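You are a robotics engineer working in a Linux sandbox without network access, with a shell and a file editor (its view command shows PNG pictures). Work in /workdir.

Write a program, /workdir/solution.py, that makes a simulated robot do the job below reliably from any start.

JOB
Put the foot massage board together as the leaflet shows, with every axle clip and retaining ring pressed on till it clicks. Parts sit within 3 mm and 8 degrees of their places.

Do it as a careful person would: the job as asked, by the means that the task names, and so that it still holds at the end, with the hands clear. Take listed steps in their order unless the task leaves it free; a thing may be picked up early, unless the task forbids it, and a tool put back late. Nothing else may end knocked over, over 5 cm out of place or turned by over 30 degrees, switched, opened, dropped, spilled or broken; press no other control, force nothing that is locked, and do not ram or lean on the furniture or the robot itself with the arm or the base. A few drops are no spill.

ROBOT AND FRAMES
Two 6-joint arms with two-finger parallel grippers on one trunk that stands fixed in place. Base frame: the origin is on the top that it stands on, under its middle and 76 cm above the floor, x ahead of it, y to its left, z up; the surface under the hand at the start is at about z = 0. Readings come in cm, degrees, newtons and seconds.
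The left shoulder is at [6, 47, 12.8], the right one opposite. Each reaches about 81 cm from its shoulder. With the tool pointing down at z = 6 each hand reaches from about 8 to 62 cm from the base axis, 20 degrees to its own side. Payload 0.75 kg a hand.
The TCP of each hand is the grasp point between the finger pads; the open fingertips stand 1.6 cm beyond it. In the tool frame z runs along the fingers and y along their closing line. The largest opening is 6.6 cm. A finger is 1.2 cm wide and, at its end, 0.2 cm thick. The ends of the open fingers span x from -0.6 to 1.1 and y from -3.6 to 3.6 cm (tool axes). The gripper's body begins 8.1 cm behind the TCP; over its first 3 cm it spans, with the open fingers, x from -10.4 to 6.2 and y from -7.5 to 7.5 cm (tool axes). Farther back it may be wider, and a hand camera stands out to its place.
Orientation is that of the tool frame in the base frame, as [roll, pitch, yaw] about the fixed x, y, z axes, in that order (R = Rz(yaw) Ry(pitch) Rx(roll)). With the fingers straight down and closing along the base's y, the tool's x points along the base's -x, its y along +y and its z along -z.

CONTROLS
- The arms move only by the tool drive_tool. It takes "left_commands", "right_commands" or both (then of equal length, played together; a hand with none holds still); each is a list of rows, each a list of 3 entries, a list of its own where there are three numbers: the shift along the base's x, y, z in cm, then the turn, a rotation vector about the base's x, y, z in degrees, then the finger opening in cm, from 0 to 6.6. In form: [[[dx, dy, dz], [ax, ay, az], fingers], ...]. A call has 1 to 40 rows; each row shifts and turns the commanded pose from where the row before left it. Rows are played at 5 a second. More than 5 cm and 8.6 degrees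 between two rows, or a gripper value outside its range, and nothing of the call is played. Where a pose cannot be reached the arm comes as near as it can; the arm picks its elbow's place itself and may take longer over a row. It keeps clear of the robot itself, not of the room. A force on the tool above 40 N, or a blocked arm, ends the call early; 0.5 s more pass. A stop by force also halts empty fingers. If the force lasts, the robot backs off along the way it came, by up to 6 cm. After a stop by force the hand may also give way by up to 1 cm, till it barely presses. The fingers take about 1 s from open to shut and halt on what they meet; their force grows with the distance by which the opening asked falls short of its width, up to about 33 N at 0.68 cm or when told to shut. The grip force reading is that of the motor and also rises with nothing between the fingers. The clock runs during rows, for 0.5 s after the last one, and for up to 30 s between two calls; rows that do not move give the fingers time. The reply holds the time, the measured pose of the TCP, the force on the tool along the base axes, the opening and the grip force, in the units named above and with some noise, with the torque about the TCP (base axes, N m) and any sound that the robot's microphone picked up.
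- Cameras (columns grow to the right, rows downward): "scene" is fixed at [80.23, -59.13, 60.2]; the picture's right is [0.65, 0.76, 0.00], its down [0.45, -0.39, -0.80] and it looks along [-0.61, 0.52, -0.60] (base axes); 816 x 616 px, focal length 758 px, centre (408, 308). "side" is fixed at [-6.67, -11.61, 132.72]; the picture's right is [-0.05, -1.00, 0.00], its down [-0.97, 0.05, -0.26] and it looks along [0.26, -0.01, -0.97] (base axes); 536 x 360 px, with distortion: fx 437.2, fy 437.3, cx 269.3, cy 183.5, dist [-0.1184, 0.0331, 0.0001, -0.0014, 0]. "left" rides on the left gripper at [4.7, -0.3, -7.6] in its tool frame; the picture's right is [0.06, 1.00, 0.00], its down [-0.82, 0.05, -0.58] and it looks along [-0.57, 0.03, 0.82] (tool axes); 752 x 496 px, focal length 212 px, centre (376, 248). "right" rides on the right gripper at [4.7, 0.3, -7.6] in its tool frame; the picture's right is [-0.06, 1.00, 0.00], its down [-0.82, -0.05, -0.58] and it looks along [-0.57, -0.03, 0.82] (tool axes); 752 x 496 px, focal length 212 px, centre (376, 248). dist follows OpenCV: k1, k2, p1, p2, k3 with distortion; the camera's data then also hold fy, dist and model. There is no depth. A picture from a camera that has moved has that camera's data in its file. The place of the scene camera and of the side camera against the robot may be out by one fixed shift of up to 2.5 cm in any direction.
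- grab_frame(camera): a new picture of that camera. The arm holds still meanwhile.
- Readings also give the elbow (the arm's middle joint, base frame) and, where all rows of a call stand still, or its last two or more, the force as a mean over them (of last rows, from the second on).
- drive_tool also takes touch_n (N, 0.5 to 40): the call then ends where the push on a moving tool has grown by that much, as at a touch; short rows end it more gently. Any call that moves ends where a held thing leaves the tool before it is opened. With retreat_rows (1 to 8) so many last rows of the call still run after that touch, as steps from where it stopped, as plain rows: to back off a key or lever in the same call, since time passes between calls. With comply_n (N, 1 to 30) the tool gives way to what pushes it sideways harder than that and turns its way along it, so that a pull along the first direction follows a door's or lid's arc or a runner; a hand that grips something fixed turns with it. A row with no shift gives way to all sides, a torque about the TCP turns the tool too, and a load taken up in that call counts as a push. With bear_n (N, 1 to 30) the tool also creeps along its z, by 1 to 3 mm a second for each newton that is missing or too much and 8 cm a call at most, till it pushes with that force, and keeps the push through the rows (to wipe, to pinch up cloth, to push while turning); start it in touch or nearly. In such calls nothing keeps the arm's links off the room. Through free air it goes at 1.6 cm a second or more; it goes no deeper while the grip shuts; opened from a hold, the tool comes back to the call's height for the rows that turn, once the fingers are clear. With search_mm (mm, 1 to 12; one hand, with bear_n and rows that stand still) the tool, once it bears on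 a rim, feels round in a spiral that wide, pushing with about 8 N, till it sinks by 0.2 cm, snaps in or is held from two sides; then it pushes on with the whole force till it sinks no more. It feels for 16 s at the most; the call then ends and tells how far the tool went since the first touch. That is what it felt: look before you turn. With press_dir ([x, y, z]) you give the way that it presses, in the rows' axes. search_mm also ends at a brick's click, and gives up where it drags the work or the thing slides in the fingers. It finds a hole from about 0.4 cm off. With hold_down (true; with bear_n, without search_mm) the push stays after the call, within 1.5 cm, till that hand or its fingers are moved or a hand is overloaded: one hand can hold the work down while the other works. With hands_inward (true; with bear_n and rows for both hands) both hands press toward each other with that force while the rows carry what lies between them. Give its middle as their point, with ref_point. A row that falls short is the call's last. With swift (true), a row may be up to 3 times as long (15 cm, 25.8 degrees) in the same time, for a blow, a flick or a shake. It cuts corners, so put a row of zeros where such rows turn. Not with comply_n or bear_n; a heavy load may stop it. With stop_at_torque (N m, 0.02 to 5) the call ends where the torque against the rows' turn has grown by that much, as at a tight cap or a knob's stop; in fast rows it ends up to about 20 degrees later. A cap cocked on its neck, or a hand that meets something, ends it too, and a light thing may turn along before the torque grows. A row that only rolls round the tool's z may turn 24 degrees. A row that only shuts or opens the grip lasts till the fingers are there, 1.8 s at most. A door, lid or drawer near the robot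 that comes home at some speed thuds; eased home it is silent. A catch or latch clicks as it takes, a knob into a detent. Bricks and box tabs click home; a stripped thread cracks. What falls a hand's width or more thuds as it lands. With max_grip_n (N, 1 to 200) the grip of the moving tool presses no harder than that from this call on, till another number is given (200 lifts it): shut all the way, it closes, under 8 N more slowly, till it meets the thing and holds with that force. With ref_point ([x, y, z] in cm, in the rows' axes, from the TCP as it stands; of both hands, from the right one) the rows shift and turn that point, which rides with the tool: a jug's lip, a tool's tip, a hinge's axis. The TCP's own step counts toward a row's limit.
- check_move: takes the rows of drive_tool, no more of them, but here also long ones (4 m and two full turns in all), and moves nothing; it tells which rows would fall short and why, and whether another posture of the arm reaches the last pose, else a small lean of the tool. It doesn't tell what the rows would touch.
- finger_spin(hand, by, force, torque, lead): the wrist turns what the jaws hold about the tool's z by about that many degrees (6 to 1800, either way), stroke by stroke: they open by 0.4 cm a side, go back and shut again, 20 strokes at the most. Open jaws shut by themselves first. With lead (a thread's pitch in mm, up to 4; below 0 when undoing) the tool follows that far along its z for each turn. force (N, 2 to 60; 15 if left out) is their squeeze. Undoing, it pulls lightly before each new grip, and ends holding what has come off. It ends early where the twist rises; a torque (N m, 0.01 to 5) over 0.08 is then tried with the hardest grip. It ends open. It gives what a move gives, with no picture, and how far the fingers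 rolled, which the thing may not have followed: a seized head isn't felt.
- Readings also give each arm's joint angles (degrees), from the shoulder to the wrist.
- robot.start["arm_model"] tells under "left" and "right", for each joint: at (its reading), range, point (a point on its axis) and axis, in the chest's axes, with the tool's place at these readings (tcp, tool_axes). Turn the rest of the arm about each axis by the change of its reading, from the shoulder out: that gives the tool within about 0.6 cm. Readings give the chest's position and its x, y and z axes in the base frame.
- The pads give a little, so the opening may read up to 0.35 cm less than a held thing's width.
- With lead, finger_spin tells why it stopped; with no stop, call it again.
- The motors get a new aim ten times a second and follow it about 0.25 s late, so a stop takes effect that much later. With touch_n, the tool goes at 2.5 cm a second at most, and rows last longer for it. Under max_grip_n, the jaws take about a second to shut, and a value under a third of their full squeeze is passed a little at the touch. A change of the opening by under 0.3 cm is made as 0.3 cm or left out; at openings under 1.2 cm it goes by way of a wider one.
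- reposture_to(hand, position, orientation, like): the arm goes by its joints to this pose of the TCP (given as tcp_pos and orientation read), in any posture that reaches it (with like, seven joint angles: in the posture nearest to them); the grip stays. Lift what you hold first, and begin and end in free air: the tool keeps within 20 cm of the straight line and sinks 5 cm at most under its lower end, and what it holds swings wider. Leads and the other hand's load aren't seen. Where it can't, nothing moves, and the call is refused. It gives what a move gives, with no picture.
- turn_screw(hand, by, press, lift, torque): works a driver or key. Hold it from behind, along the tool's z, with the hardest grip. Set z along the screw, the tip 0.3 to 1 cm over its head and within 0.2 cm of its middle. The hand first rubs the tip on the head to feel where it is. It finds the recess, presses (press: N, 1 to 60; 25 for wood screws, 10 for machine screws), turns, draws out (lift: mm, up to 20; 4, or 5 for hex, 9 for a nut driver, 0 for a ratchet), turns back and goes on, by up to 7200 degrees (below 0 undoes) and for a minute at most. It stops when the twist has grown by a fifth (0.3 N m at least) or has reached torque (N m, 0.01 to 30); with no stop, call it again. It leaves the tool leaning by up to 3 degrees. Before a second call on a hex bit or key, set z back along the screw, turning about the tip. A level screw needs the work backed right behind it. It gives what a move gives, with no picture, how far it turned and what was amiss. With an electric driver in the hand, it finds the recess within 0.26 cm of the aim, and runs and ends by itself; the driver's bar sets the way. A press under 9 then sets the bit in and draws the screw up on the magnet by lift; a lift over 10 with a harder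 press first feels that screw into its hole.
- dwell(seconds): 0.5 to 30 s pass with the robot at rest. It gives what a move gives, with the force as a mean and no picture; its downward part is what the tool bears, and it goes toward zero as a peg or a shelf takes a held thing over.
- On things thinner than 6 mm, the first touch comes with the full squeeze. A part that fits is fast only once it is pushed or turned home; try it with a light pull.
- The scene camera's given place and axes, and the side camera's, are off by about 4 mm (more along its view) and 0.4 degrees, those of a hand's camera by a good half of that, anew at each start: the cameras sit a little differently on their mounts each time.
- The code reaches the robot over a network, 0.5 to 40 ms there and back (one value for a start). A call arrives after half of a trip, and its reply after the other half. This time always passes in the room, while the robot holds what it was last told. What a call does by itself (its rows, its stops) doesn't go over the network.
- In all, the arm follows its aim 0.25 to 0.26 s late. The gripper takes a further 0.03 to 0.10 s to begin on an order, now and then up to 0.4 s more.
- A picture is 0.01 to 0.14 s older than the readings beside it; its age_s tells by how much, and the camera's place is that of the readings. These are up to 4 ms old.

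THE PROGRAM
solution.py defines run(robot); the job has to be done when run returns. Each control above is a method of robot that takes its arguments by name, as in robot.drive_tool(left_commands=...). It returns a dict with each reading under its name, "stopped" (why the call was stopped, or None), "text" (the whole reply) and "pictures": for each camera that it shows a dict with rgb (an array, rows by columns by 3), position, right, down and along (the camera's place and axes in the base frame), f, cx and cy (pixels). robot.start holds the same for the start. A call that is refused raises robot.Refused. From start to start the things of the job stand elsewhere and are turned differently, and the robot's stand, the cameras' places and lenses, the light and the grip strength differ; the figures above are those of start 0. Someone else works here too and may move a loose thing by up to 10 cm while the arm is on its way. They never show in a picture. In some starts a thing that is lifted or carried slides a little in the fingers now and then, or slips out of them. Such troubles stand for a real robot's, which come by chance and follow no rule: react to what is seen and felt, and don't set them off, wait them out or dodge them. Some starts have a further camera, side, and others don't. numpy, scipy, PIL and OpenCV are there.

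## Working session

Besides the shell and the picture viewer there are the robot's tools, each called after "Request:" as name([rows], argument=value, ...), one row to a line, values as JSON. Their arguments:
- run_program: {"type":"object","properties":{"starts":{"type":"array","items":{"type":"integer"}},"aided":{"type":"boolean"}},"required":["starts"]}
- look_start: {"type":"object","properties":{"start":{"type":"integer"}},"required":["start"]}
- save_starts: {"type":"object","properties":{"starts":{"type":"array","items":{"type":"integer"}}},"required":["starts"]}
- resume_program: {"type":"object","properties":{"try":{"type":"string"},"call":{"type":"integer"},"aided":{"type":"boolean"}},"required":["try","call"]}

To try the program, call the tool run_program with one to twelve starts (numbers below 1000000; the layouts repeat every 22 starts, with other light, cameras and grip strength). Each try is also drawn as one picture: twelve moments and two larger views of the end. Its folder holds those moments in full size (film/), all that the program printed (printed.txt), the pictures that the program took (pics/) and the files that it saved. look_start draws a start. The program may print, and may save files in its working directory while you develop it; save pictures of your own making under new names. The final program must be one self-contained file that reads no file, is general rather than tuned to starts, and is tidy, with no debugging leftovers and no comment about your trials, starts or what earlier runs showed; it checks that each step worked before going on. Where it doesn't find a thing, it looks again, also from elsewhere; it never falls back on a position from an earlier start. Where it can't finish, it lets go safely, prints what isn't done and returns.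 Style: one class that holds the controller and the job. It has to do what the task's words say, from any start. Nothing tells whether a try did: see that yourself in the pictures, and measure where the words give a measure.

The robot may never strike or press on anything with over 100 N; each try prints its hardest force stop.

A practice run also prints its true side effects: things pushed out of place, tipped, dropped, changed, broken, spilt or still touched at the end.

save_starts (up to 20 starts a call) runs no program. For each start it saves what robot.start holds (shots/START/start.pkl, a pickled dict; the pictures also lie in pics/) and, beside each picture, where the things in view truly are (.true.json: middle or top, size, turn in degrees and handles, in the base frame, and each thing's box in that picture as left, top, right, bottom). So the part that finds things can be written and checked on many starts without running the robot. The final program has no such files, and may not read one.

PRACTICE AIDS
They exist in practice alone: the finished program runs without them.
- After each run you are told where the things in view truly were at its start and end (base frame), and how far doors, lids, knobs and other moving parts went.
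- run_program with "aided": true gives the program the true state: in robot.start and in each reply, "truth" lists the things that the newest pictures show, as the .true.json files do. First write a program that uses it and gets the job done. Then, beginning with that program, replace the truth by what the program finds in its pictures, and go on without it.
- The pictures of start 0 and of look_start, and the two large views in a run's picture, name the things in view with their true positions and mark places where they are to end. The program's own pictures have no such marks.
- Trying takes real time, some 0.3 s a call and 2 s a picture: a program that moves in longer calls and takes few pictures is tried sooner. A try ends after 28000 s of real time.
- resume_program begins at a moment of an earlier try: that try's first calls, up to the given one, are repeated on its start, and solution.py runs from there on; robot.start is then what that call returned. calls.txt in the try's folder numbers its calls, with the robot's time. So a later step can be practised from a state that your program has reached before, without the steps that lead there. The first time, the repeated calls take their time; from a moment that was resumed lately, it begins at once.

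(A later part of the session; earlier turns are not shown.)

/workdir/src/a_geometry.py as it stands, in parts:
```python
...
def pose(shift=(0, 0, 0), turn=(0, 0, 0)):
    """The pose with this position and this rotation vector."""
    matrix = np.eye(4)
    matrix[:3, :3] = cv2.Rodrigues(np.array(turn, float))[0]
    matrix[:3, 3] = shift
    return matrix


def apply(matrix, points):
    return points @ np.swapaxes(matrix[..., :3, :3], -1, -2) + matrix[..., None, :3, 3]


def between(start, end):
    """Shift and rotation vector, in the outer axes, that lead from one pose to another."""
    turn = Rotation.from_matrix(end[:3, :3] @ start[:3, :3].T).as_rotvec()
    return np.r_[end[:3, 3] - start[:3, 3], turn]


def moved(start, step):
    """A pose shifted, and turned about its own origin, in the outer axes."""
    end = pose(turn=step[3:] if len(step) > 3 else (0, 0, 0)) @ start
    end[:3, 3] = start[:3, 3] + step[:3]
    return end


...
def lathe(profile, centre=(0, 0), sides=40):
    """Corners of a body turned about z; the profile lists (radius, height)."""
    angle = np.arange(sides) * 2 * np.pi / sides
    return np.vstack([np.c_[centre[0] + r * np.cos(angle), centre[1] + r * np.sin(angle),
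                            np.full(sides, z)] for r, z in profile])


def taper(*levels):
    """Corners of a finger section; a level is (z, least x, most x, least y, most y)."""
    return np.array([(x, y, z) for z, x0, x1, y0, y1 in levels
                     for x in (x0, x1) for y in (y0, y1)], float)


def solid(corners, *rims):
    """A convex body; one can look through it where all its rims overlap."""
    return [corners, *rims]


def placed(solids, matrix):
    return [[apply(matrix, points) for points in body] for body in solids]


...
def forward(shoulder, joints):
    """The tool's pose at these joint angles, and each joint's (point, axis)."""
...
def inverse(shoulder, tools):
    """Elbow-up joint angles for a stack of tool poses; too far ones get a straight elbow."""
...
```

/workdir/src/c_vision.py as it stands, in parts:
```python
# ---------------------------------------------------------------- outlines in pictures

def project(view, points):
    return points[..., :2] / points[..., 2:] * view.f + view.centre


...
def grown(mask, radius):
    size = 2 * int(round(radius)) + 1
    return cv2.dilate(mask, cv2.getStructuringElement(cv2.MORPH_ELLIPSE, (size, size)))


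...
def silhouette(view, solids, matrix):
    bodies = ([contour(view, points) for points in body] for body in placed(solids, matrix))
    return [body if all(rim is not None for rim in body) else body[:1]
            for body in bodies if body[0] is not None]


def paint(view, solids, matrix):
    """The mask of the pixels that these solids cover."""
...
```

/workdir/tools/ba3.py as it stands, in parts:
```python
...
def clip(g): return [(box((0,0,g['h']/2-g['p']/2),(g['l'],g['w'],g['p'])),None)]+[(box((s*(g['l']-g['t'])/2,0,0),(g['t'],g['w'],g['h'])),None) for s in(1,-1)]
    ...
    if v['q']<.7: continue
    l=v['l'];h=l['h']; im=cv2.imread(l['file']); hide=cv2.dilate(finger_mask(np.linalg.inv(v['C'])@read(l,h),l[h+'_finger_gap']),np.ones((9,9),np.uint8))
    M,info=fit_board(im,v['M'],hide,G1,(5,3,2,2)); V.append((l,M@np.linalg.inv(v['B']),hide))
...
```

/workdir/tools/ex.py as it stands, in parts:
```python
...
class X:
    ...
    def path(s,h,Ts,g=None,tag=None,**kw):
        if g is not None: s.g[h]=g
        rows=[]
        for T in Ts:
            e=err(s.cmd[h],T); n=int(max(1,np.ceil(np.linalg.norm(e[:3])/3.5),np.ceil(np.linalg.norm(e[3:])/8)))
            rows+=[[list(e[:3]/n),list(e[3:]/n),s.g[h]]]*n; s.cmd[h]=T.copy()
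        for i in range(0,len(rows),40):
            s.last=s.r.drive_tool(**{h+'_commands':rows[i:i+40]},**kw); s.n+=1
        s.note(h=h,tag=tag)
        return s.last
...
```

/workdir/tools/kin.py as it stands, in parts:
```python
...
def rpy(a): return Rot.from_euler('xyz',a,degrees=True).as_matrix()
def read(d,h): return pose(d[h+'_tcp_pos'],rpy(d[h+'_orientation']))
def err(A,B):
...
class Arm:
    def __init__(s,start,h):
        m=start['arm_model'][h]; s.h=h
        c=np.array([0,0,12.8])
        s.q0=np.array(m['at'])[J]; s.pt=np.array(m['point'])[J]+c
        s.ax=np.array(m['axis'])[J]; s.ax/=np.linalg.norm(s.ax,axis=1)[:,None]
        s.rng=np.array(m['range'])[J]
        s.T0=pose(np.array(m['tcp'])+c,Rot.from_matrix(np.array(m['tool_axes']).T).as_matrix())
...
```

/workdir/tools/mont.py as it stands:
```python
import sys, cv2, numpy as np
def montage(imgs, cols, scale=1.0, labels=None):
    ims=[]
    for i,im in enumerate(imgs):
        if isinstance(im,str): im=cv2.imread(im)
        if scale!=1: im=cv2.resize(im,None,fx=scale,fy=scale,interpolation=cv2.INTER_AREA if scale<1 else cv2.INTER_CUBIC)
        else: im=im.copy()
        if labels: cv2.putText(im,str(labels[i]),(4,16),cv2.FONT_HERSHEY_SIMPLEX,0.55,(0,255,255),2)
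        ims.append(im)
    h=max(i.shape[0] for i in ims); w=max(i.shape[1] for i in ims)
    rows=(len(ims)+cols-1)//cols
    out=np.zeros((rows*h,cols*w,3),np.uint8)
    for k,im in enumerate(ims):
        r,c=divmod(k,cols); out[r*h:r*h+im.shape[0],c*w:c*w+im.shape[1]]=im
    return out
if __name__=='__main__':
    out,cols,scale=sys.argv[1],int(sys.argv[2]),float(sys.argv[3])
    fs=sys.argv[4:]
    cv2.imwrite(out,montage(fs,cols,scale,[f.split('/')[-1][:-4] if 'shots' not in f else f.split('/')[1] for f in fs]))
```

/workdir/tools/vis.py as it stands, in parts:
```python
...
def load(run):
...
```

View /workdir/view/a.png

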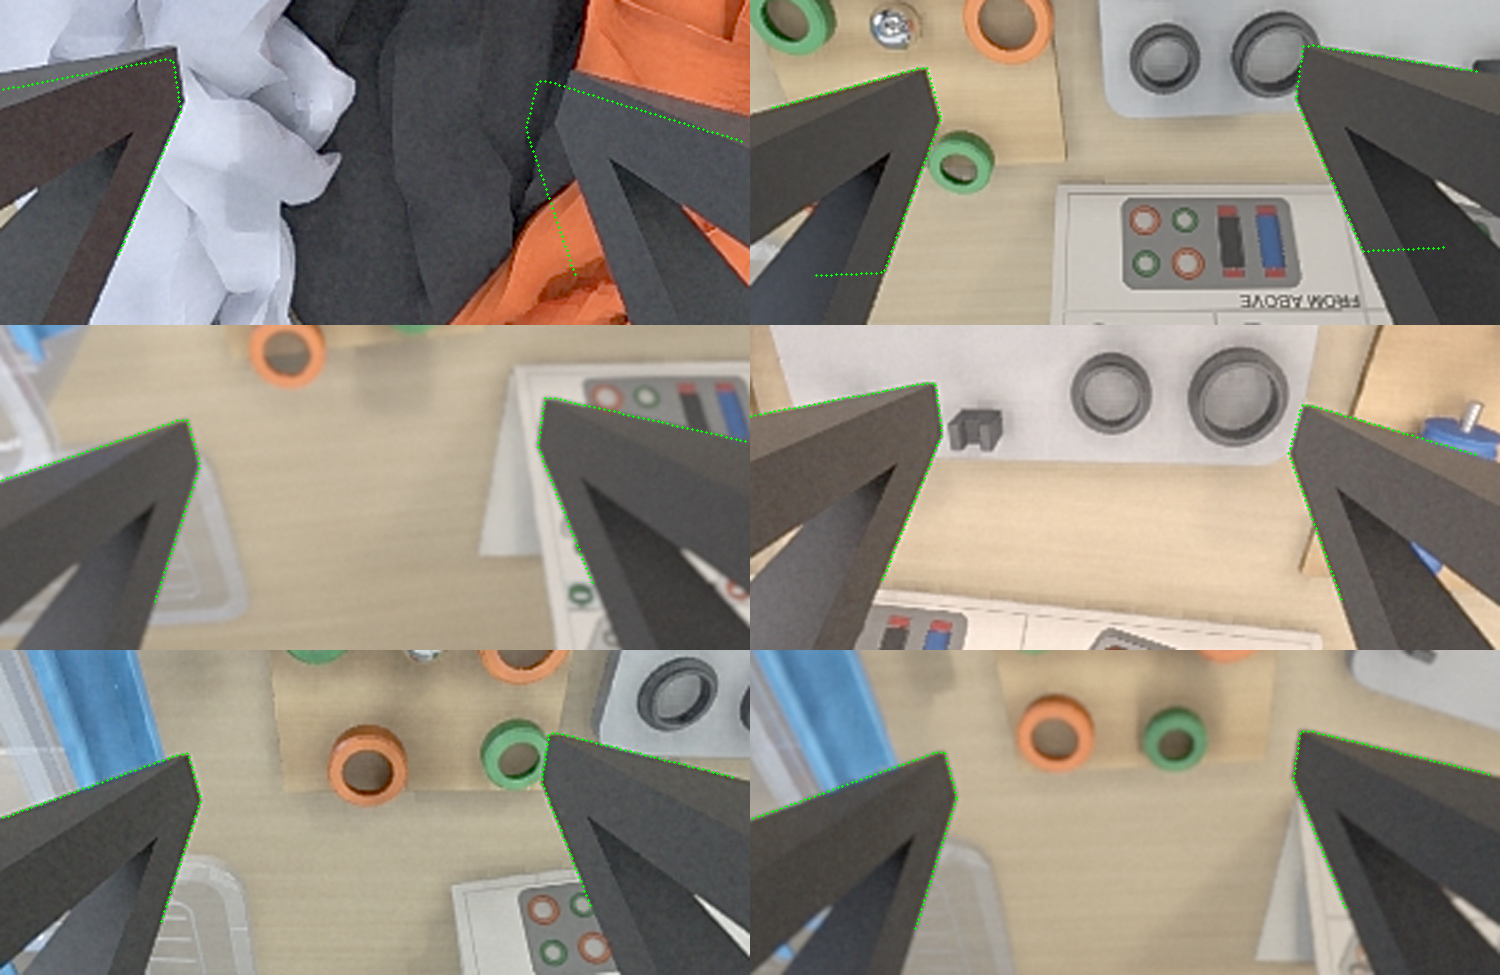

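```bash
cd /workdir && cat > src/b_shapes.py <<'E'
# ---------------------------------------------------------------- the hand

WIDEST = 6.6
FINGERTIP = taper((1.55, -.21, .775, 0, .17), (-2, -.81, 1.5, 0, 1.675))
FINGER = [taper((1.6, -.25, .8, 0, .25), (-4.2, -1.25, 2., 0, 2.8)),
          taper((-1.3, -1.3, 1.3, 2, 4.2), (-2.3, -1.8, 1.8, 2, 5.3), (-4.2, -2.2, 2.2, 2, 5.3)),
          taper((-3.9, -2.6, 2.6, 0, 5.3), (-7, -3.2, 3.2, 0, 7))]


def fingers(sections, gap):
    return [solid((corners + gap / 2 * Y) * (1, side, 1)) for corners in sections
            for side in (1, -1)]


# ---------------------------------------------------------------- the board and its parts

PLATE_TOP = 2.
RIBBED_X, FLUTED_X, FORK_Y = -10., -3.5, 5.4
LARGE_CUPS, SMALL_CUPS = ((3.6, 3.7), (10.2, -3.7)), ((3.6, -3.7), (10.2, 3.7))


def fork(x, y):
    prongs = [box((x + side * .7725, y, 3.315), (.625, 1.39, 2.63)) for side in (1, -1)]
    return [solid(corners) for corners in prongs + [box((x, y, 2.845), (2.17, 1.39, 1.69))]]


def cup(centre, radius, step):
    rims = [lathe([(radius - .695, z)], centre) for z in (PLATE_TOP, step + .56)]
    return [solid(lathe([(r, PLATE_TOP), (r, z)], centre), *rims)
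            for r, z in ((radius, step), (radius - .39, step + .56))]


FITTINGS = sum([fork(x, y) for x in (RIBBED_X, FLUTED_X) for y in (FORK_Y, -FORK_Y)]
               + [cup(centre, 2.55, 2.92) for centre in LARGE_CUPS]
               + [cup(centre, 2.15, 2.52) for centre in SMALL_CUPS], [])
PLATE = [solid(np.vstack([lathe([(1.97, .19), (1.97, 1.89)], (x, y), 24)
                          for x in (11.975, -11.975) for y in (5.775, -5.775)]))]
BOARD = [("dark", FITTINGS), ("grey", PLATE)]

CONTRAST = dict(dark=.4, grey=.12, red=.25, orange=.25, green=.25, blue=.25, steel=.15)
EDGE_NOISE = .6


E
cat > src/d_search.py <<'E'
# ---------------------------------------------------------------- searching pictures

def camera_pose(picture):
    axes = np.array([picture[name] for name in ("right", "down", "along")]).T
    return pose(picture["position"], Rotation.from_matrix(axes).as_rotvec())


def develop(picture):
    """A picture's lens and its colour tones, which are counted from the table's wood."""
    rgb = picture["rgb"].astype(np.float32)
    log = np.log(rgb + 6)
    some = log[::4, ::4].reshape(-1, 3)
    red, blue = some[:, 0] - some[:, 1], some[:, 2] - some[:, 1]
    wood = (red > 0) & (red < .45) & (blue < -.1) & (blue > -.7) & (some[:, 1] > 4)
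    log = log - np.median(some[wood] if wood.sum() > 100 else some, 0)
    red, blue = log[..., 0] - log[..., 1], log[..., 2] - log[..., 1]
    tones = dict(dark=-log.mean(2), grey=blue - red, red=red, orange=red - blue, green=-red,
                 blue=blue - red, steel=log)
    return Record(rgb=rgb, tones=tones, f=picture["f"], size=rgb.shape[:2],
                  centre=np.array([picture["cx"], picture["cy"]]) - .5)


def evidence(view, colour):
    """Per pixel: 1 where it has this colour, -1 where not, 0 where something hides it."""
    tones = view.tones
    margin = {"dark": lambda: (tones["dark"] - .55) / .15,
              "grey": lambda: (tones["grey"] - .25) / .1}[colour]()
    return np.clip(margin, -1, 1) * (view.hidden == 0)


def plan_view(view, centre, half, cell):
    """A made-up view from the same lens straight down at a level square around centre."""
    side = 2 * int(half / cell) + 1
    plan = Record(camera=pose(view.camera[:3, 3], np.pi * X), size=(side, side), centre=0,
                  f=(view.camera[2, 3] - centre[2]) / cell)
    plan.centre = side // 2 - project(plan, apply(inv(plan.camera), centre)[0])
    row, column = (np.indices(plan.size) - side // 2) * cell
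    plan.points = centre + np.dstack([column, -row, 0 * row])
    return plan


def spread_out(view, image, points):
    """The picture's values where these points lie in it; 0 for those out of sight."""
    points = apply(inv(view.camera), points)
    points[points[..., 2] < 1] = (1e3, 1e3, 1)
    pixels = project(view, points).astype(np.float32)
    return cv2.remap(image.astype(np.float32), pixels[..., 0], pixels[..., 1], cv2.INTER_LINEAR)


def match(view, layers, poses, radius, reach, cell, band):
    """Slides each pose's silhouette over the table; gives (score, pose), the best first."""
    centre = poses[0][:3, 3]
    wide = plan_view(view, centre, radius + reach, cell)
    tight = plan_view(view, centre, radius, cell)
    seen = [spread_out(view, evidence(view, colour), wide.points) for colour, _ in layers]
    margin, matches = (wide.size[0] - tight.size[0]) // 2, []
    for guess in poses:
        scores = 0
        for image, (_, solids) in zip(seen, layers):
            inside = paint(tight, solids, inv(tight.camera) @ guess)
            around = grown(inside, band / cell) - inside
            pattern = inside / max(inside.sum(), 1) - around / max(around.sum(), 1)
            scores = scores + cv2.matchTemplate(image, pattern.astype(np.float32), cv2.TM_CCORR)
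        row, column = np.unravel_index(scores.argmax(), scores.shape)
        shift = np.array([column - margin, margin - row, 0]) * cell
        matches.append((scores.max() / (2 * len(layers)), moved(guess, shift)))
    return sorted(matches, key=lambda pair: -pair[0])


E
cat > src/f_class.py <<'E'
class Assembly:
    """The controller and the job."""

    def __init__(self, robot):
        self.robot = robot
        self.arms = [self.new_arm(name) for name in ("left", "right")]
        self.boards = []
        self.sightings = []

    def new_arm(self, name):
        start = self.robot.start
        shoulder = np.add(start["chest position"], start["arm_model"][name]["point"][1])
        arm = Record(name=name, shoulder=shoulder, lag=np.zeros(6), opening=WIDEST, held=None,
                     errors=np.zeros(12), usual=np.zeros(12), doubt=np.r_[
                         [3 * DEG] * 6, .15, .15, .3, [.25 * DEG] * 3])
        self.read(arm, start)
        arm.mount = inv(self.tool(arm)) @ camera_pose(start["pictures"][name])
        return arm

    # ------------------------------------------------------------ moving

    @staticmethod
    def read(arm, reply):
        turn = Rotation.from_euler("xyz", reply[arm.name + "_orientation"], degrees=True)
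        arm.joints = inverse(arm.shoulder, pose(reply[arm.name + "_tcp_pos"], turn.as_rotvec()))
        arm.gap = reply[arm.name + "_finger_gap"]

    @staticmethod
    def tool(arm):
        """Where the tool truly is."""
        return forward(arm.shoulder, arm.joints + arm.errors[:6])[0]

    @staticmethod
    def camera(arm, joints):
        tool, hinges = forward(arm.shoulder, joints + arm.errors[:6])
        return tool @ arm.mount @ pose(arm.errors[6:9], arm.errors[9:]), hinges

    @staticmethod
    def solve(arm, tools):
        """The joint readings at which the tool truly has these poses."""
        return inverse(arm.shoulder, tools) - arm.errors[:6]

    def reaches(self, arm, tools):
        joints = self.solve(arm, tools)
        return ((joints > LOWEST) & (joints < HIGHEST)).all(-1)

    def drive(self, arm, path, rest=1, pressing=False, **options):
        """Plays a path of joint readings, one a row, leading each joint by its friction."""
        aim, last, lag, rows = arm.joints + arm.lag, arm.joints, arm.lag, []
        way = np.zeros(6)
        for number, joints in enumerate(path):
            turning = abs(joints - last) > .04 * DEG
            way = np.where(turning, np.sign(joints - last), way)
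            lag = np.where(turning, way * PLAY, lag)
            stops = [last + lag] if number == 0 and abs(lag - arm.lag).max() > .8 * DEG else []
            for stop in stops + [joints + lag]:
                step = between(forward(arm.shoulder, aim)[0], forward(arm.shoulder, stop)[0])
                pieces = int(max(norm(step[:3]) / 4.8, norm(step[3:]) / (8.4 * DEG))) + 1
                rows += [[list(step[:3] / pieces), list(step[3:] / pieces / DEG), arm.opening]] * pieces
                aim = stop
            last = joints
        rows += [[[0, 0, 0], [0, 0, 0], arm.opening]] * rest
        before, clicked = arm.joints, False
        for first in range(0, len(rows), 40):
            reply = self.robot.drive_tool(**{arm.name + "_commands": rows[first:first + 40]}, **options)
            clicked |= "click" in reply["text"]
            if reply["stopped"]:
                break
        self.read(arm, reply)
        arm.lag = aim - arm.joints
        if reply["stopped"] or not pressing:
            followed = abs(arm.joints - before) > .3 * DEG
            arm.lag = np.where(followed & (way != 0), way * PLAY, np.clip(arm.lag, -PLAY, PLAY))
        return Record(stopped=reply["stopped"], clicked=clicked)

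    def line(self, arm, goal, pace=1., **options):
        """Moves the tool straight to a pose, by about pace cm a row."""
        start = self.tool(arm)
        step = between(start, goal)
        count = int(max(norm(step[:3]), norm(step[3:]) * 20) / pace) + 1
        tools = np.array([moved(start, step * share) for share in np.arange(1, count + 1) / count])
        return self.drive(arm, self.solve(arm, tools), **options)

    def settle(self, arm, goal, within=.05):
        """Corrects the tool's pose until it is within that many cm of the goal."""
        for _ in range(6):
            miss = between(self.tool(arm), goal)
            if norm(miss[:3] * (1, 1, .5)) < within and norm(miss[3:]) < .8 * DEG:
                break
            self.line(arm, goal)

    def travel(self, arm, goal, height=13.):
        """Moves the tool to a pose by way of a safe height."""
        ends = np.array([self.tool(arm), goal])
        raised = ends.copy()
        raised[:, 2, 3] = np.maximum(ends[:, 2, 3], height)
        first, last = self.solve(arm, raised)
        shares = np.linspace(0, 1, 30)[:, None]
        across = np.array([forward(arm.shoulder, joints + arm.errors[:6])[0]
                           for joints in first + shares * (last - first)])
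        across[:, 2, 3] = np.maximum(across[:, 2, 3], height)
        tools = np.concatenate([ends[:1], across, ends[1:]])
        steps = np.array([between(a, b) for a, b in zip(tools, tools[1:])])
        length = np.r_[0, np.cumsum(np.maximum(norm(steps[:, :3], axis=1), norm(steps[:, 3:], axis=1) * 28))]
        count = int(length[-1] / 3) + 3
        speed = np.minimum(np.minimum(np.arange(count), np.arange(count)[::-1]) + 1, 3)
        stops = length[-1] * np.cumsum(speed) / speed.sum()
        joints = self.solve(arm, tools)
        joints[:, 2] = np.maximum(joints[:, 2], LOWEST[2] - 3 * DEG)
        path = np.array([np.interp(stops, length, column) for column in joints.T]).T
        return self.drive(arm, path, rest=2)

    def grip(self, arm, opening, **options):
        """Opens or shuts the fingers and waits for them."""
        rest = 2 + int(abs(arm.gap - opening) * .8)
        arm.opening = float(np.clip(opening, 0, WIDEST))
        return self.drive(arm, [], rest=rest, pressing=True, **options)

    # ------------------------------------------------------------ seeing

    def snap(self, arm):
        """Takes a picture with the arm's camera and masks its own fingers."""
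        picture = self.robot.grab_frame(camera=arm.name)["pictures"][arm.name]
        arm.joints = inverse(arm.shoulder, camera_pose(picture) @ inv(arm.mount))
        view = develop(picture)
        view.arm, view.joints, view.camera = arm, arm.joints, self.camera(arm, arm.joints)[0]
        view.hidden = grown(paint(view, fingers(FINGER, arm.gap), inv(view.camera) @ self.tool(arm)), 3)
        view.hidden[-34:] = 1
        return view

    def find_mount(self, arm, view):
        """Measures from the open fingertips' outline how the camera sits on the hand."""
        camera = self.camera(arm, view.joints)[0]
        tool = self.tool(arm)
        ends = paint(view, fingers([box((0, .5, .6), (3, 3, 3))], arm.gap), inv(camera) @ tool)
        found = fit(view, [("dark", fingers([FINGERTIP], arm.gap))], tool, camera,
                    (.3, .3, .4, 1e-3, 1e-3, 1e-3), (12, 8, 5, 3, 2), 1 - ends, 2.)
        if found.score > .7 and found.edges > 80:
            arm.usual[6:9] = arm.errors[6:9] = arm.errors[6:9] - found.change[:3]
            arm.doubt[6:9] = (.03, .03, .05)
            view.camera = self.camera(arm, view.joints)[0]
        return found.score > .7

    @property
    def board(self):
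        x, y, yaw = self.boards[-1]
        return pose((x, y, 0), yaw * Z)

    def calibrate(self, sightings, boards):
        """The arms' errors and board places that explain these sightings best, and the misfit."""
        arms = [Record(**vars(arm)) for arm in self.arms]
        state = np.r_[arms[0].errors, arms[1].errors, np.ravel(boards)]
        usual = np.r_[arms[0].usual, arms[1].usual, np.ravel(boards)]
        prior = np.r_[arms[0].doubt, arms[1].doubt, np.full(state.size - 24, 100.)] ** -2
        for _ in range(6):
            arms[0].errors, arms[1].errors = state[:12], state[12:24]
            normal, pull = np.diag(prior), prior * (usual - state)
            misfit = (prior * (usual - state) ** 2).sum()
            for seen in sightings:
                camera, hinges = self.camera(arms[seen.arm], seen.joints)
                own, place = 12 * seen.arm, 24 + 3 * seen.board
                x, y, yaw = state[place:place + 3]
                miss = between(np.eye(4), seen.matrix @ inv(pose((x, y, 0), yaw * Z)) @ camera)
                points, axes = np.vstack([hinges[:, 0], (x, y, 0)]), np.vstack([hinges[:, 1], Z])
                twists = np.hstack([np.cross(axes, camera[:3, 3] - points) @ camera[:3, :3],
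                                    axes @ camera[:3, :3]]).T
                slope = np.zeros((6, state.size))
                slope[:, own:own + 12] = np.hstack([twists[:, :6], np.eye(6)])
                slope[:3, place:place + 2], slope[:, place + 2] = -camera[:2, :3].T, -twists[:, 6]
                square = miss @ seen.weight @ miss
                weighted = slope.T @ seen.weight / np.sqrt(1 + square / 20)
                normal, pull = normal + weighted @ slope, pull - weighted @ miss
                misfit += 40 * (np.sqrt(1 + square / 20) - 1)
            step = np.linalg.solve(normal, pull)
            state = state + step
            if step @ pull < .3:
                break
        return state, misfit

    def learn(self, view, found):
        """Adds a sighting of the board, which may have been moved; false if it cannot be right."""
        wobble = np.diag(np.r_[[.06] * 3, [.12 * DEG] * 3] ** 2)
        weight = inv(inv(found.information + 1e-3 * np.eye(6)) + wobble)
        place = (*found.pose[:2, 3], np.arctan2(found.pose[1, 0], found.pose[0, 0]))
        matrix = inv(view.camera) @ found.pose
        for boards in ([self.boards] if self.boards else []) + [self.boards + [place]]:
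            seen = Record(arm=self.arms.index(view.arm), joints=view.joints, matrix=matrix,
                          weight=weight, board=len(boards) - 1)
            state, misfit = self.calibrate(self.sightings + [seen], boards)
            if misfit - self.misfit < 35:
                self.arms[0].errors, self.arms[1].errors = state[:12], state[12:24]
                self.boards, self.misfit = list(state[24:].reshape(-1, 3)), misfit
                self.sightings.append(seen)
                view.camera = self.camera(view.arm, view.joints)[0]
                view.board = view.camera @ matrix
                return True
        return False

    def see_board(self, view, search=False):
        """Finds the board where it is expected or, with search, anywhere in the picture."""
        hidden = view.hidden
        if self.boards:
            found = fit(view, BOARD, self.board, view.camera, [.3] * 3 + [.6 * DEG] * 3, (6, 4, 2, 2), hidden)
            if found.score > .6 and found.edges > 60 and self.learn(view, found):
                return True
        if not search:
            return False
        ahead = view.camera[:3, 3] + view.camera[:3, :3] @ (0, -.3, 1) * (view.camera[2, 3] - PLATE_TOP)
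        lowered = [(colour, placed(solids, pose(-PLATE_TOP * Z))) for colour, solids in BOARD]
        poses = [pose((*ahead[:2], PLATE_TOP), yaw * Z) for yaw in np.arange(0, 360, 10) * DEG]
        best = None
        for score, guess in match(view, lowered, poses, 18, 30, .4, 1.2)[:4]:
            found = fit(view, BOARD, moved(guess, -PLATE_TOP * Z), view.camera, [3] * 3 + [6 * DEG] * 3,
                        (16, 12, 8, 5, 3, 2, 2), hidden)
            if found.score > .65 and found.edges > 120:
                return self.learn(view, found)
        return False

    def viewpoint(self, arm, target, distance, turn=0., lean=0.):
        """A tool pose in reach whose camera looks at the target from about that far."""
        out = target - arm.shoulder
        heading = np.arctan2(out[1], out[0])
        for lean in np.arange(lean, 70 * DEG, 5 * DEG):
            tool = pose(turn=heading * Z) @ pose(turn=(np.pi - lean) * Y) @ pose(turn=turn * Z)
            tool[:3, 3] = target - tool[:3, :3] @ (arm.mount[:3, 3] + distance * np.array([-.14, 0, .99]))
            if self.reaches(arm, tool) and tool[2, 3] > 9:
                return tool
        return None
E
sed -i 's/        self.sightings = \[\]/        self.sightings, self.misfit = [], 0./; s/self.arms.index(view.arm)/int(view.arm is self.arms[1])/' src/f_class.py
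cat > build.sh <<'E'
#!/bin/sh
cd /workdir && cat src/*.py > tools/core.py && python -c "import sys; sys.path.insert(0,'tools'); import core"
E
chmod +x build.sh; ./build.sh
cat > tools/dev.py <<'E'
"""instrumentation for practice runs"""
import pickle, time, numpy as np, copy
import core
from core import *
np.set_printoptions(suppress=True,linewidth=200,precision=2)
class Spy:
    def __init__(s,r): s.r=r; s.start=r.start; s.Refused=r.Refused; s.n=0; s.truth=r.start.get('truth'); s.last=r.start; s.pic=None; s.time=0
    def __getattr__(s,name):
        f=getattr(s.r,name)
        def call(**k):
            out=f(**k); s.n+=1
            if name=='grab_frame': s.truth=out.get('truth'); s.pic=out['pictures'][k['camera']]
            else:
                s.last=out; s.time=out.get('time',s.time)
                lines=[l for l in out['text'].split('\n') if not l.startswith(('time','left_','right_','chest','left joints','right joints','truth'))]
                if lines: print('   [call %d]'%s.n,' | '.join(lines)[:300])
            return out
        return call
class Dev(Assembly):
    def __init__(s,robot):
        super().__init__(Spy(robot)); s.views=[]; s.moves=[]
    def snap(s,arm):
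        v=super().snap(arm); s.k=len(s.views)
        s.views.append(dict(n=s.robot.n,arm=arm.name,joints=v.joints,gap=arm.gap,truth=s.robot.truth,camera=v.camera,errors=arm.errors.copy(),tool=s.tool(arm),f=v.f,held=arm.held and (arm.held.kind.name,arm.held.grip.copy())))
        return v
    def drive(s,arm,path,**k):
        q0,l0=arm.joints,arm.lag; r=super().drive(arm,path,**k)
        if len(path): s.moves.append(dict(arm=arm.name,q0=q0,lag0=l0,goal=path[-1],prev=path[-2] if len(path)>1 else q0,n=len(path),q=arm.joints,k=k,call=s.robot.n))
        return r
    def dump(s):
        pickle.dump(dict(views=s.views,moves=s.moves,arms={a.name:dict(shoulder=a.shoulder,mount=a.mount,errors=a.errors) for a in s.arms},boards=s.boards,sightings=s.sightings),open('dev.pkl','wb'))
E
cat > solution.py <<'E'
import sys; sys.path.insert(0,'/workdir/tools')
from dev import *
def run(robot):
    d=Dev(robot); L,R=d.arms
    try:
        park=lambda a: d.travel(a,pose(a.shoulder+(22,0,14),np.pi*Y),20)
        for a,o in((R,L),(L,R)):
            park(o); side=np.sign(a.shoulder[1])
            tgt=np.array([29,-6,2.]) if not d.boards else d.board[:3,3]+2*Z
            d.travel(a,d.viewpoint(a,tgt,32),18); v=d.snap(a); print(a.name,'mount',d.find_mount(a,v),a.errors[6:9]); print('board',d.see_board(v,True),d.boards,d.misfit)
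            for dist,turn,lean,off in((24,70,0,0),(22,-70,0,0),(20,0,25,0),(18,0,0,6),(18,0,0,-6)):
                T=d.viewpoint(a,apply(d.board,np.array([off,0,2.]))[0],dist,turn*DEG,lean*DEG)
                if T is None: print('none'); continue
                d.travel(a,T); t=time.time(); v=d.snap(a); ok=d.see_board(v,True); print(ok,len(d.boards),'misfit %.1f'%d.misfit,a.errors[:6]/DEG,a.errors[6:9],a.errors[9:]/DEG,'%.1fs'%(time.time()-t))
            for x,y,dist,turn in((22,20,28,0),(36,20,28,0),(36,36,28,0),(22,36,28,0),(24,10,20,0),(35,14,20,0)) if side>0 else ((22,-28,28,0),(36,-28,28,0),(36,-44,28,0),(22,-44,28,0),(26,-36,20,0),(38,-38,20,0)):
                T=d.viewpoint(a,np.array([x,y,2.]),dist,0)
                if T is None: print('none'); continue
                d.travel(a,T,14); v=d.snap(a); d.see_board(v)
            for i in range(3):
                T=moved(T,np.r_[np.random.randn(3)*.5+(0,0,.5)]); d.line(a,T); n=d.robot.n; d.settle(a,T); print('settle',d.robot.n-n,between(d.tool(a),T)[:3])
        print('board',d.boards[-1][:2],d.boards[-1][2]/DEG,[(t['centre'],t['yaw']) for t in robot.start['truth'] if t['name']=='massage board'])
        d.travel(L,pose((25,10,22),np.pi*Y)@pose(turn=0*Z)); T=pose((25,-16,26),90*DEG*Z)@pose(turn=105*DEG*Y)
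        d.travel(R,T,20); d.snap(R); d.travel(L,pose((25,10,22),-90*DEG*Z)@pose(turn=np.pi*Y)); d.snap(R); d.views[-1]['other']=d.tool(L); d.views[-2]['other']=pose((25,10,22),np.pi*Y)
    finally: d.dump()
E
```

```text
(no output)
```

Request:
run_program(starts=[3], aided=true)

```text
start 3: the program ran to its end; ended at 147 s after 96 calls; force stops 0; side effects: none; picture: runs/008_start3/film.png
truly, at the start (base frame, cm): massage board middle [29.0, 2.7, 2.4], turned -174.0 degrees; ribbed roller middle [37.0, 19.1, 2.8], turned -90.0 degrees; fluted roller middle [37.0, 27.1, 2.8], turned -90.0 degrees; large steel ball middle [26.0, -22.8, 2.7], turned -90.0 degrees; large steel ball middle [26.0, -35.2, 2.7], turned -90.0 degrees; small steel ball middle [26.0, -29.0, 2.3], turned -90.0 degrees; small steel ball middle [33.5, -29.0, 2.3], turned -90.0 degrees; axle clip middle [26.5, 29.6, 1.8], turned 0.0 degrees; axle clip middle [26.5, 25.2, 1.8], turned 0.0 degrees; axle clip middle [26.5, 20.8, 1.8], turned 0.0 degrees; axle clip middle [26.5, 16.4, 1.8], turned 0.0 degrees; large retaining ring middle [33.5, -23.4, 1.8], turned -90.0 degrees; large retaining ring middle [45.0, -38.1, 1.4], turned -91.0 degrees; small retaining ring middle [41.4, -29.7, 1.7], turned -146.0 degrees; small retaining ring middle [32.7, -35.0, 1.7], turned -90.0 degrees; table box left latch middle [34.6, -42.4, 11.9], turned to 148.0 degrees (shut 0.0, open 150.0)
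truly, at the end (base frame, cm): massage board middle [29.0, 2.7, 2.4], turned -174.0 degrees; ribbed roller middle [37.0, 19.1, 2.8], turned -90.0 degrees; fluted roller middle [37.0, 27.1, 2.8], turned -90.0 degrees; large steel ball middle [26.0, -22.8, 2.7], turned -90.0 degrees; large steel ball middle [26.0, -35.2, 2.7], turned -90.0 degrees; small steel ball middle [26.0, -29.0, 2.3], turned -90.0 degrees; small steel ball middle [33.5, -29.0, 2.3], turned -90.0 degrees; axle clip middle [26.5, 29.6, 1.8], turned 0.0 degrees; axle clip middle [26.5, 25.2, 1.8], turned 0.0 degrees; axle clip middle [26.5, 20.8, 1.8], turned 0.0 degrees; axle clip middle [26.5, 16.4, 1.8], turned 0.0 degrees; large retaining ring middle [33.5, -23.4, 1.8], turned -90.0 degrees; large retaining ring middle [45.0, -38.1, 1.4], turned -91.0 degrees; small retaining ring middle [41.4, -29.7, 1.7], turned -146.0 degrees; small retaining ring middle [32.7, -35.0, 1.7], turned -90.0 degrees; roller board middle [33.5, 23.0, 0.7], turned -90.0 degrees
truly, parts that move: table box left latch turns from 0 (shut) to 150 (open) degrees: 148 at the start, 148 to 148 on the way, 148 at the end
right mount True [-0.19 -0.06 -0.5 ]
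board True [array([29.01,  2.56, -3.08])] 0.39144424731128613
True 1 misfit 6.0 [-0.    0.41 -0.57 -0.61  1.21 -2.12] [-0.18 -0.06 -0.5 ] [0.27 0.25 0.12] 0.7s
True 1 misfit 8.1 [-0.    0.29 -0.33 -0.5   1.06 -2.32] [-0.18 -0.08 -0.52] [0.22 0.24 0.07] 0.9s
True 1 misfit 9.6 [ 0.    0.06  0.1  -0.53  0.87 -2.19] [-0.17 -0.08 -0.52] [0.21 0.27 0.07] 0.8s
True 1 misfit 10.3 [ 0.    0.13  0.01 -0.53  0.88 -2.15] [-0.17 -0.08 -0.52] [0.2  0.27 0.07] 0.9s
True 1 misfit 11.5 [-0.    0.19 -0.08 -0.52  0.89 -2.19] [-0.18 -0.08 -0.53] [0.19 0.27 0.09] 0.6s
settle 6 [-0.06 -0.09 -0.2 ]
settle 6 [ 0.09 -0.02 -0.4 ]
settle 6 [0.   0.01 0.23]
left mount True [0.   0.18 0.25]
board True [array([29.23,  2.6 , -3.05])] 28.094637996224577
True 1 misfit 31.7 [-0.98  1.15 -1.61  2.33 -0.69  2.16] [0.   0.17 0.23] [ 0.   -0.05 -0.03] 0.6s
True 1 misfit 44.8 [-1.2   0.87 -1.06  2.44 -0.99  2.01] [0.02 0.14 0.17] [-0.05 -0.02 -0.15] 0.8s
True 1 misfit 47.9 [-1.31  0.39 -0.18  2.43 -1.4   1.73] [0.03 0.14 0.17] [-0.06 -0.01 -0.16] 0.6s
True 1 misfit 48.4 [-1.3   0.4  -0.18  2.43 -1.41  1.74] [0.03 0.14 0.17] [-0.05 -0.01 -0.16] 0.7s
True 1 misfit 49.9 [-1.29  0.43 -0.24  2.44 -1.38  1.78] [0.03 0.13 0.16] [-0.06 -0.01 -0.16] 0.6s
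settle 6 [ 0.04 -0.18  0.3 ]
settle 6 [-0.03  0.08 -0.14]
settle 5 [0.01 0.   0.02]
board [29.11  2.66] -174.79266524104204 [([29.0, 2.7, 2.4], -174.0)]
```

```bash
cd /workdir && cat > tools/moves.py <<'E'
import sys,pickle; sys.path.insert(0,'/workdir/tools')
from dev import *
D=pickle.load(open(f'/workdir/runs/{sys.argv[1]}/dev.pkl','rb'))
a,b=int(sys.argv[2]),int(sys.argv[3])
for m in D['moves']:
    if a<=m['call']<=b: print(m['call'],m['arm'][0],m['n'],'want',np.round((m['goal']-m['q0'])/DEG,2),'miss',np.round((m['q']-m['goal'])/DEG,2),'lag0',np.round(m['lag0']/PLAY,1))
E
python tools/moves.py 008_start3 0 50 | sed 's/  */ /g'
```

```text
1 l 21 want [ 63.79 -66.62 77.85 0. -12.12 63.59] miss [ 1.55 -0.48 -1.71 -1.33 1.72 1.32] lag0 [0. 0. 0. 0. 0. 0.]
2 r 12 want [ 11.16 26.97 -27.5 0.11 -0.05 -49.41] miss [-0.18 1.06 -0.04 0.62 0.09 0.01] lag0 [0. 0. 0. 0. 0. 0.]
4 r 13 want [ 3.43 6.81 2.46 -0.17 -16.86 68.88] miss [ 0.51 -0.42 1.07 -1.63 0.25 0.4 ] lag0 [ 1. 1. -1. -1. -0.3 -1. ]
6 r 25 want [ 2.79 2.9 -1.85 1.7 -1.43 -135.17] miss [-0.56 3.65 -6.49 1.7 5.34 0.01] lag0 [ 1. 1. 1. 1. -1. 1.]
8 r 14 want [ -1.41 -25.35 49.83 -1.44 -46.95 68.01] miss [ 0.43 -0.33 -0.98 -2.42 2.78 1.71] lag0 [ 1. 1. -1. 1. -1. -1.]
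10 r 7 want [ 5.38 25.53 -41.21 2.19 39.25 -1.59] miss [ 0.06 0.23 0.62 0.36 -0.35 -0.05] lag0 [-1. -1. 1. -1. -1. 1.]
12 r 7 want [-10.92 1.83 -4.24 -0.28 -8. 0.05] miss [ 0.27 -0.49 1.08 -0.58 -0.78 0.18] lag0 [ 1. 1. 1. 1. -1. -1.]
14 r 15 want [-11.13 -62.58 67.23 0.47 5.63 -0.52] miss [-0.59 -0.85 -2.31 0.05 1.94 -0.5 ] lag0 [-1. -1. 1. -1. -1. -1.]
16 r 7 want [-16.65 20.96 -18.54 -0.13 -1.16 0.91] miss [ 0.03 0.75 0.77 -0. -0.44 0.35] lag0 [-1. -1. 1. -1. 1. -1.]
18 r 8 want [-26.73 -10.91 10.7 -0.07 -0.83 -0.48] miss [ 0.46 -0.73 -0.82 -0.17 0.57 0.07] lag0 [-1. 1. -1. -1. -1. 1.]
20 r 7 want [ 3.87 -25.92 22.13 0.17 4.88 -0.53] miss [-0.44 -0.65 0.18 -0.04 0.08 -0.13] lag0 [-1. -1. 1. -0.2 -1. -1. ]
22 r 7 want [ 19.06 18.29 2.53 -0.01 -20.37 0.61] miss [-0.05 1.38 -0.27 0.12 -0.01 0.22] lag0 [ 1. -1. 1. -0.1 1. -1. ]
24 r 7 want [-12.79 18. -19.98 -0.16 0.9 0.03] miss [-0.35 0.33 0.25 0.11 0.23 -0.26] lag0 [ 1. 1. 1. -0.6 -1. 1. ]
26 r 2 want [ 0.36 -1.94 0.35 -0.14 0.82 0.26] miss [ 0.27 -0.47 -0.28 -0.27 -0.13 0.07] lag0 [-1. 1. -1. -1. 1. 1.]
27 r 1 want [-0.27 0.47 0.28 0.27 0.13 -0.07] miss [ 0.03 0.6 -0.09 0.21 0.2 -0.19] lag0 [ 1. -1. 1. -1. 1. 1.]
28 r 1 want [-0.03 -0.6 0.09 -0.21 -0.2 0.19] miss [-0.17 -0.56 0.18 0.06 -0.41 -0.16] lag0 [-1. 1. 1. 1. 1. -0.1]
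29 r 1 want [ 0.17 0.56 -0.18 -0.06 0.41 0.16] miss [-0.09 0.28 0.13 -0.11 0. -0.13] lag0 [ 0. -1. 0.3 -1. -1. 1. ]
30 r 1 want [ 0.09 -0.28 -0.13 0.11 -0. 0.13] miss [ 0. -0.24 0.09 -0.03 0.27 0.34] lag0 [ 1. 1. -1. -0.5 1. 1. ]
31 r 1 want [-0. 0.24 -0.09 0.03 -0.27 -0.34] miss [-0.01 0.41 0.08 -0.01 0.02 0.02] lag0 [ 1. -1. -1. 1. 0.2 1. ]
32 r 1 want [ 0.01 -0.41 -0.08 0.01 -0.02 -0.02] miss [ 0.01 -0.26 -0.09 0.18 -0.15 -0.41] lag0 [ 1. 1. -1. 1. -1. -1.]
33 r 1 want [-0.67 -1.3 1.49 -0.18 0.3 -0.25] miss [ 0.08 -0.31 -0.27 -0.12 0.2 -0.25] lag0 [ 0.9 -1. -0.7 0.2 -0.5 0.9]
34 r 1 want [-0.08 0.31 0.27 0.12 -0.2 0.25] miss [-0.23 0.67 -0.09 0.2 -0.07 0.14] lag0 [-1. -1. 1. -0.5 1. -1. ]
35 r 1 want [ 0.23 -0.67 0.09 -0.2 0.07 -0.14] miss [-0.03 -0.48 0.06 -0.12 0.04 -0.37] lag0 [-1. 1. 1. 1. -0.8 1. ]
36 r 1 want [ 0.03 0.48 -0.06 0.12 -0.04 0.37] miss [ 0.36 0.61 0.09 -0. 0.01 0.19] lag0 [ 1. -1. 0.8 -1. 0.9 -1. ]
37 r 1 want [-0.36 -0.61 -0.09 0. -0.01 -0.19] miss [ 0.12 -0.72 0.08 0.28 0.06 -0.03] lag0 [-1. 1. -1. 1. 0.9 1. ]
38 r 1 want [-0.12 0.72 -0.08 -0.28 -0.06 0.03] miss [ 0.09 0.6 0.05 -0.22 -0.53 -0.12] lag0 [-1. -1. -1. -0.2 0.7 -0.9]
39 r 1 want [-0.09 -0.6 -0.05 0.22 0.53 0.12] miss [-0.15 -0.65 -0.02 0.38 0.18 0.18] lag0 [-1. 1. -1. -1. -1. -0.3]
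40 r 1 want [ 1.18 1.28 -1.75 -0.38 0.97 0.85] miss [-0.04 0.59 0.29 -0.1 0.23 -0.08] lag0 [-0.1 -1. -0.9 1. 1. 0.2]
41 r 1 want [ 0.04 -0.59 -0.29 0.1 -0.23 0.08] miss [-0.02 -0.24 -0.29 0.04 -0.06 0.21] lag0 [ 1. 1. -1. -1. 1. 1.]
42 r 1 want [ 0.02 0.24 0.29 -0.04 0.06 -0.21] miss [ 0. 0.25 -0.25 0.07 0.2 0.13] lag0 [ 1. -1. -1. 0.8 -0.8 0. ]
43 r 1 want [-0. -0.25 0.25 -0.07 -0.2 -0.13] miss [ 0.03 -0.18 -0.2 -0.15 0.09 0.01] lag0 [ 1. 1. 1. 0.5 0.4 -1. ]
44 r 1 want [-0.03 0.18 0.2 0.15 -0.09 -0.01] miss [ 0.02 0.44 -0.04 0.19 0.01 -0.19] lag0 [ 0.8 -1. 1. -0.3 -1. -1. ]
45 r 1 want [-0.02 -0.44 0.04 -0.19 -0.01 0.19] miss [-0.04 -0.38 0.06 -0.15 -0.17 -0.26] lag0 [ 0.7 1. 1. 1. -1. -0.1]
46 r 1 want [ 0.04 0.38 -0.06 0.15 0.17 0.26] miss [ 0. 0.3 0.11 -0.03 -0.1 0.15] lag0 [ 0.9 -1. 0.8 -1. -0.5 1. ]
47 r 9 want [-15.49 -24.3 1.44 0.03 22.55 0.07] miss [ 0.4 -0.46 -0.77 -0.01 0.04 0.43] lag0 [ 0.9 1. -1. 1. 1. 1. ]
48 l 20 want [-64.07 63.83 -78.91 1.33 15.55 -1.09] miss [ 0.19 2.81 -2.16 -0.22 1.66 -0.15] lag0 [ 1. -1. 1. 1. -1. 1.]
50 l 14 want [ -0.31 -8.47 27.5 -2. -20. 66.64] miss [ 0.85 0.6 -1.36 -2.33 1.36 0.93] lag0 [-1. 1. -1. 1. 1. -1.]
```

```bash
cd /workdir && cat > solution.py <<'E'
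import sys; sys.path.insert(0,'/workdir/tools')
from dev import *
def run(robot):
    d=Dev(robot); L,R=d.arms
    park=lambda a: d.travel(a,pose(a.shoulder+(22,0,14),np.pi*Y),20)
    for a,o in((R,L),(L,R)):
        park(o); side=np.sign(a.shoulder[1])
        for r,ang in((22,40),(30,45),(38,50),(46,55),(52,60),(56,60)):
            T=pose((6+r*np.cos(ang*DEG),side*(47-r*np.sin(ang*DEG)),9.5),np.pi*Y); d.travel(a,T)
            aim=a.joints+a.lag; amp=np.array([.6,1.6,.7,.7,.8,.7])*DEG*(1,1,-1,1,1,1); c=aim.copy(); out=[]
            for sg in(1,-1,1,-1,1):
                new=c+sg*amp; rows=[]
                for k in(.5,1):
                    nx=aim+(new-aim)*k; st=between(forward(a.shoulder,aim)[0],forward(a.shoulder,nx)[0]); rows.append([list(st[:3]),list(st[3:]/DEG),6.6]); aim=nx
                rep=robot.drive_tool(**{a.name+'_commands':rows+[[[0,0,0],[0,0,0],6.6]]}); d.read(a,rep); out.append((aim-a.joints)/DEG)
            out=np.array(out); print(a.name,r,'q',a.joints[1:3]/DEG,'play',(out[2::2].mean(0)-out[1::2].mean(0))/2*np.sign(amp)); a.lag=np.sign(amp)*PLAY
E
cat > tools/ovl.py <<'E'
import sys,pickle,glob; sys.path.insert(0,'/workdir/tools')
from dev import *
from mont import montage
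def load(run):
    D=pickle.load(open(f'/workdir/runs/{run}/dev.pkl','rb'))
    fs=[f for f in sorted(glob.glob(f'/workdir/runs/{run}/pics/*.png')) if '/000_' not in f]
    fs.sort(key=lambda f:int(f.split('/')[-1].split('_')[0]))
    for v,f in zip(D['views'],fs): v['file']=f
    return D
def view_of(D,k,final=True):
    v=D['views'][k]; rgb=cv2.imread(v['file'])[...,::-1]; w=develop(dict(rgb=rgb,f=v['f'],cx=376,cy=248))
    a=Record(**D['arms'][v['arm']],name=v['arm'],joints=v['joints'],gap=v['gap'],held=None)
    if not final: a.errors=v['errors']
    w.arm,w.joints,w.camera=a,a.joints,Assembly.camera(a,a.joints)[0]; w.truth=v['truth']; w.tool=Assembly.tool(a)
    w.hidden=grown(paint(w,fingers(FINGER,a.gap),inv(w.camera)@w.tool),3); w.hidden[-34:]=1
    return w
def canvas(w,gamma=.8): return np.ascontiguousarray((255*(w.rgb/255)**gamma).astype(np.uint8)[...,::-1])
def wire(im,w,solids,T,col=(0,255,0),k=1,o=(0,0)):
    for body in silhouette(w,solids,inv(w.camera)@T):
        for ring in body: cv2.polylines(im,[np.round(((project(w,ring)-o+.5)*k-.5)*8).astype(np.int32)],True,col,1,cv2.LINE_AA,3)
    return im
def zoom(w,P,half,size=360,gamma=.8):
    c=project(w,apply(inv(w.camera),np.array(P,float))[0]); d=norm(w.camera[:3,3]-P); r=max(8,int(half*w.f/d*1.15)); o=np.round(c).astype(int)-r
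    im=cv2.copyMakeBorder(canvas(w,gamma),400,400,400,400,cv2.BORDER_CONSTANT)[o[1]+400:o[1]+400+2*r,o[0]+400:o[0]+400+2*r]
    return cv2.resize(im,(size,size),interpolation=cv2.INTER_CUBIC),size/(2*r),o
E
python - <<'E'
import sys; sys.path.insert(0,'/workdir/tools')
from ovl import *
D=load('008_start3'); ims=[]
body=[solid(box((0,0,-9.6),(6,15,3))),solid(box((-6.7,0,-11),(7.4,6,3.4))),solid(box((4.7,0,-8.6),(3,4,3)))]
for k in(-2,-1):
    w=view_of(D,k); im,s,o=zoom(w,D['views'][k]['other'][:3,3]+(0,0,7),14,740,.5)
    wire(im,w,fingers(FINGER,6.6),D['views'][k]['other'],(0,255,0),s,o); wire(im,w,body,D['views'][k]['other'],(0,255,255),s,o); ims.append(im)
cv2.imwrite('/workdir/view/a.png',montage(ims,2))
E
```

```text
(no output)
```

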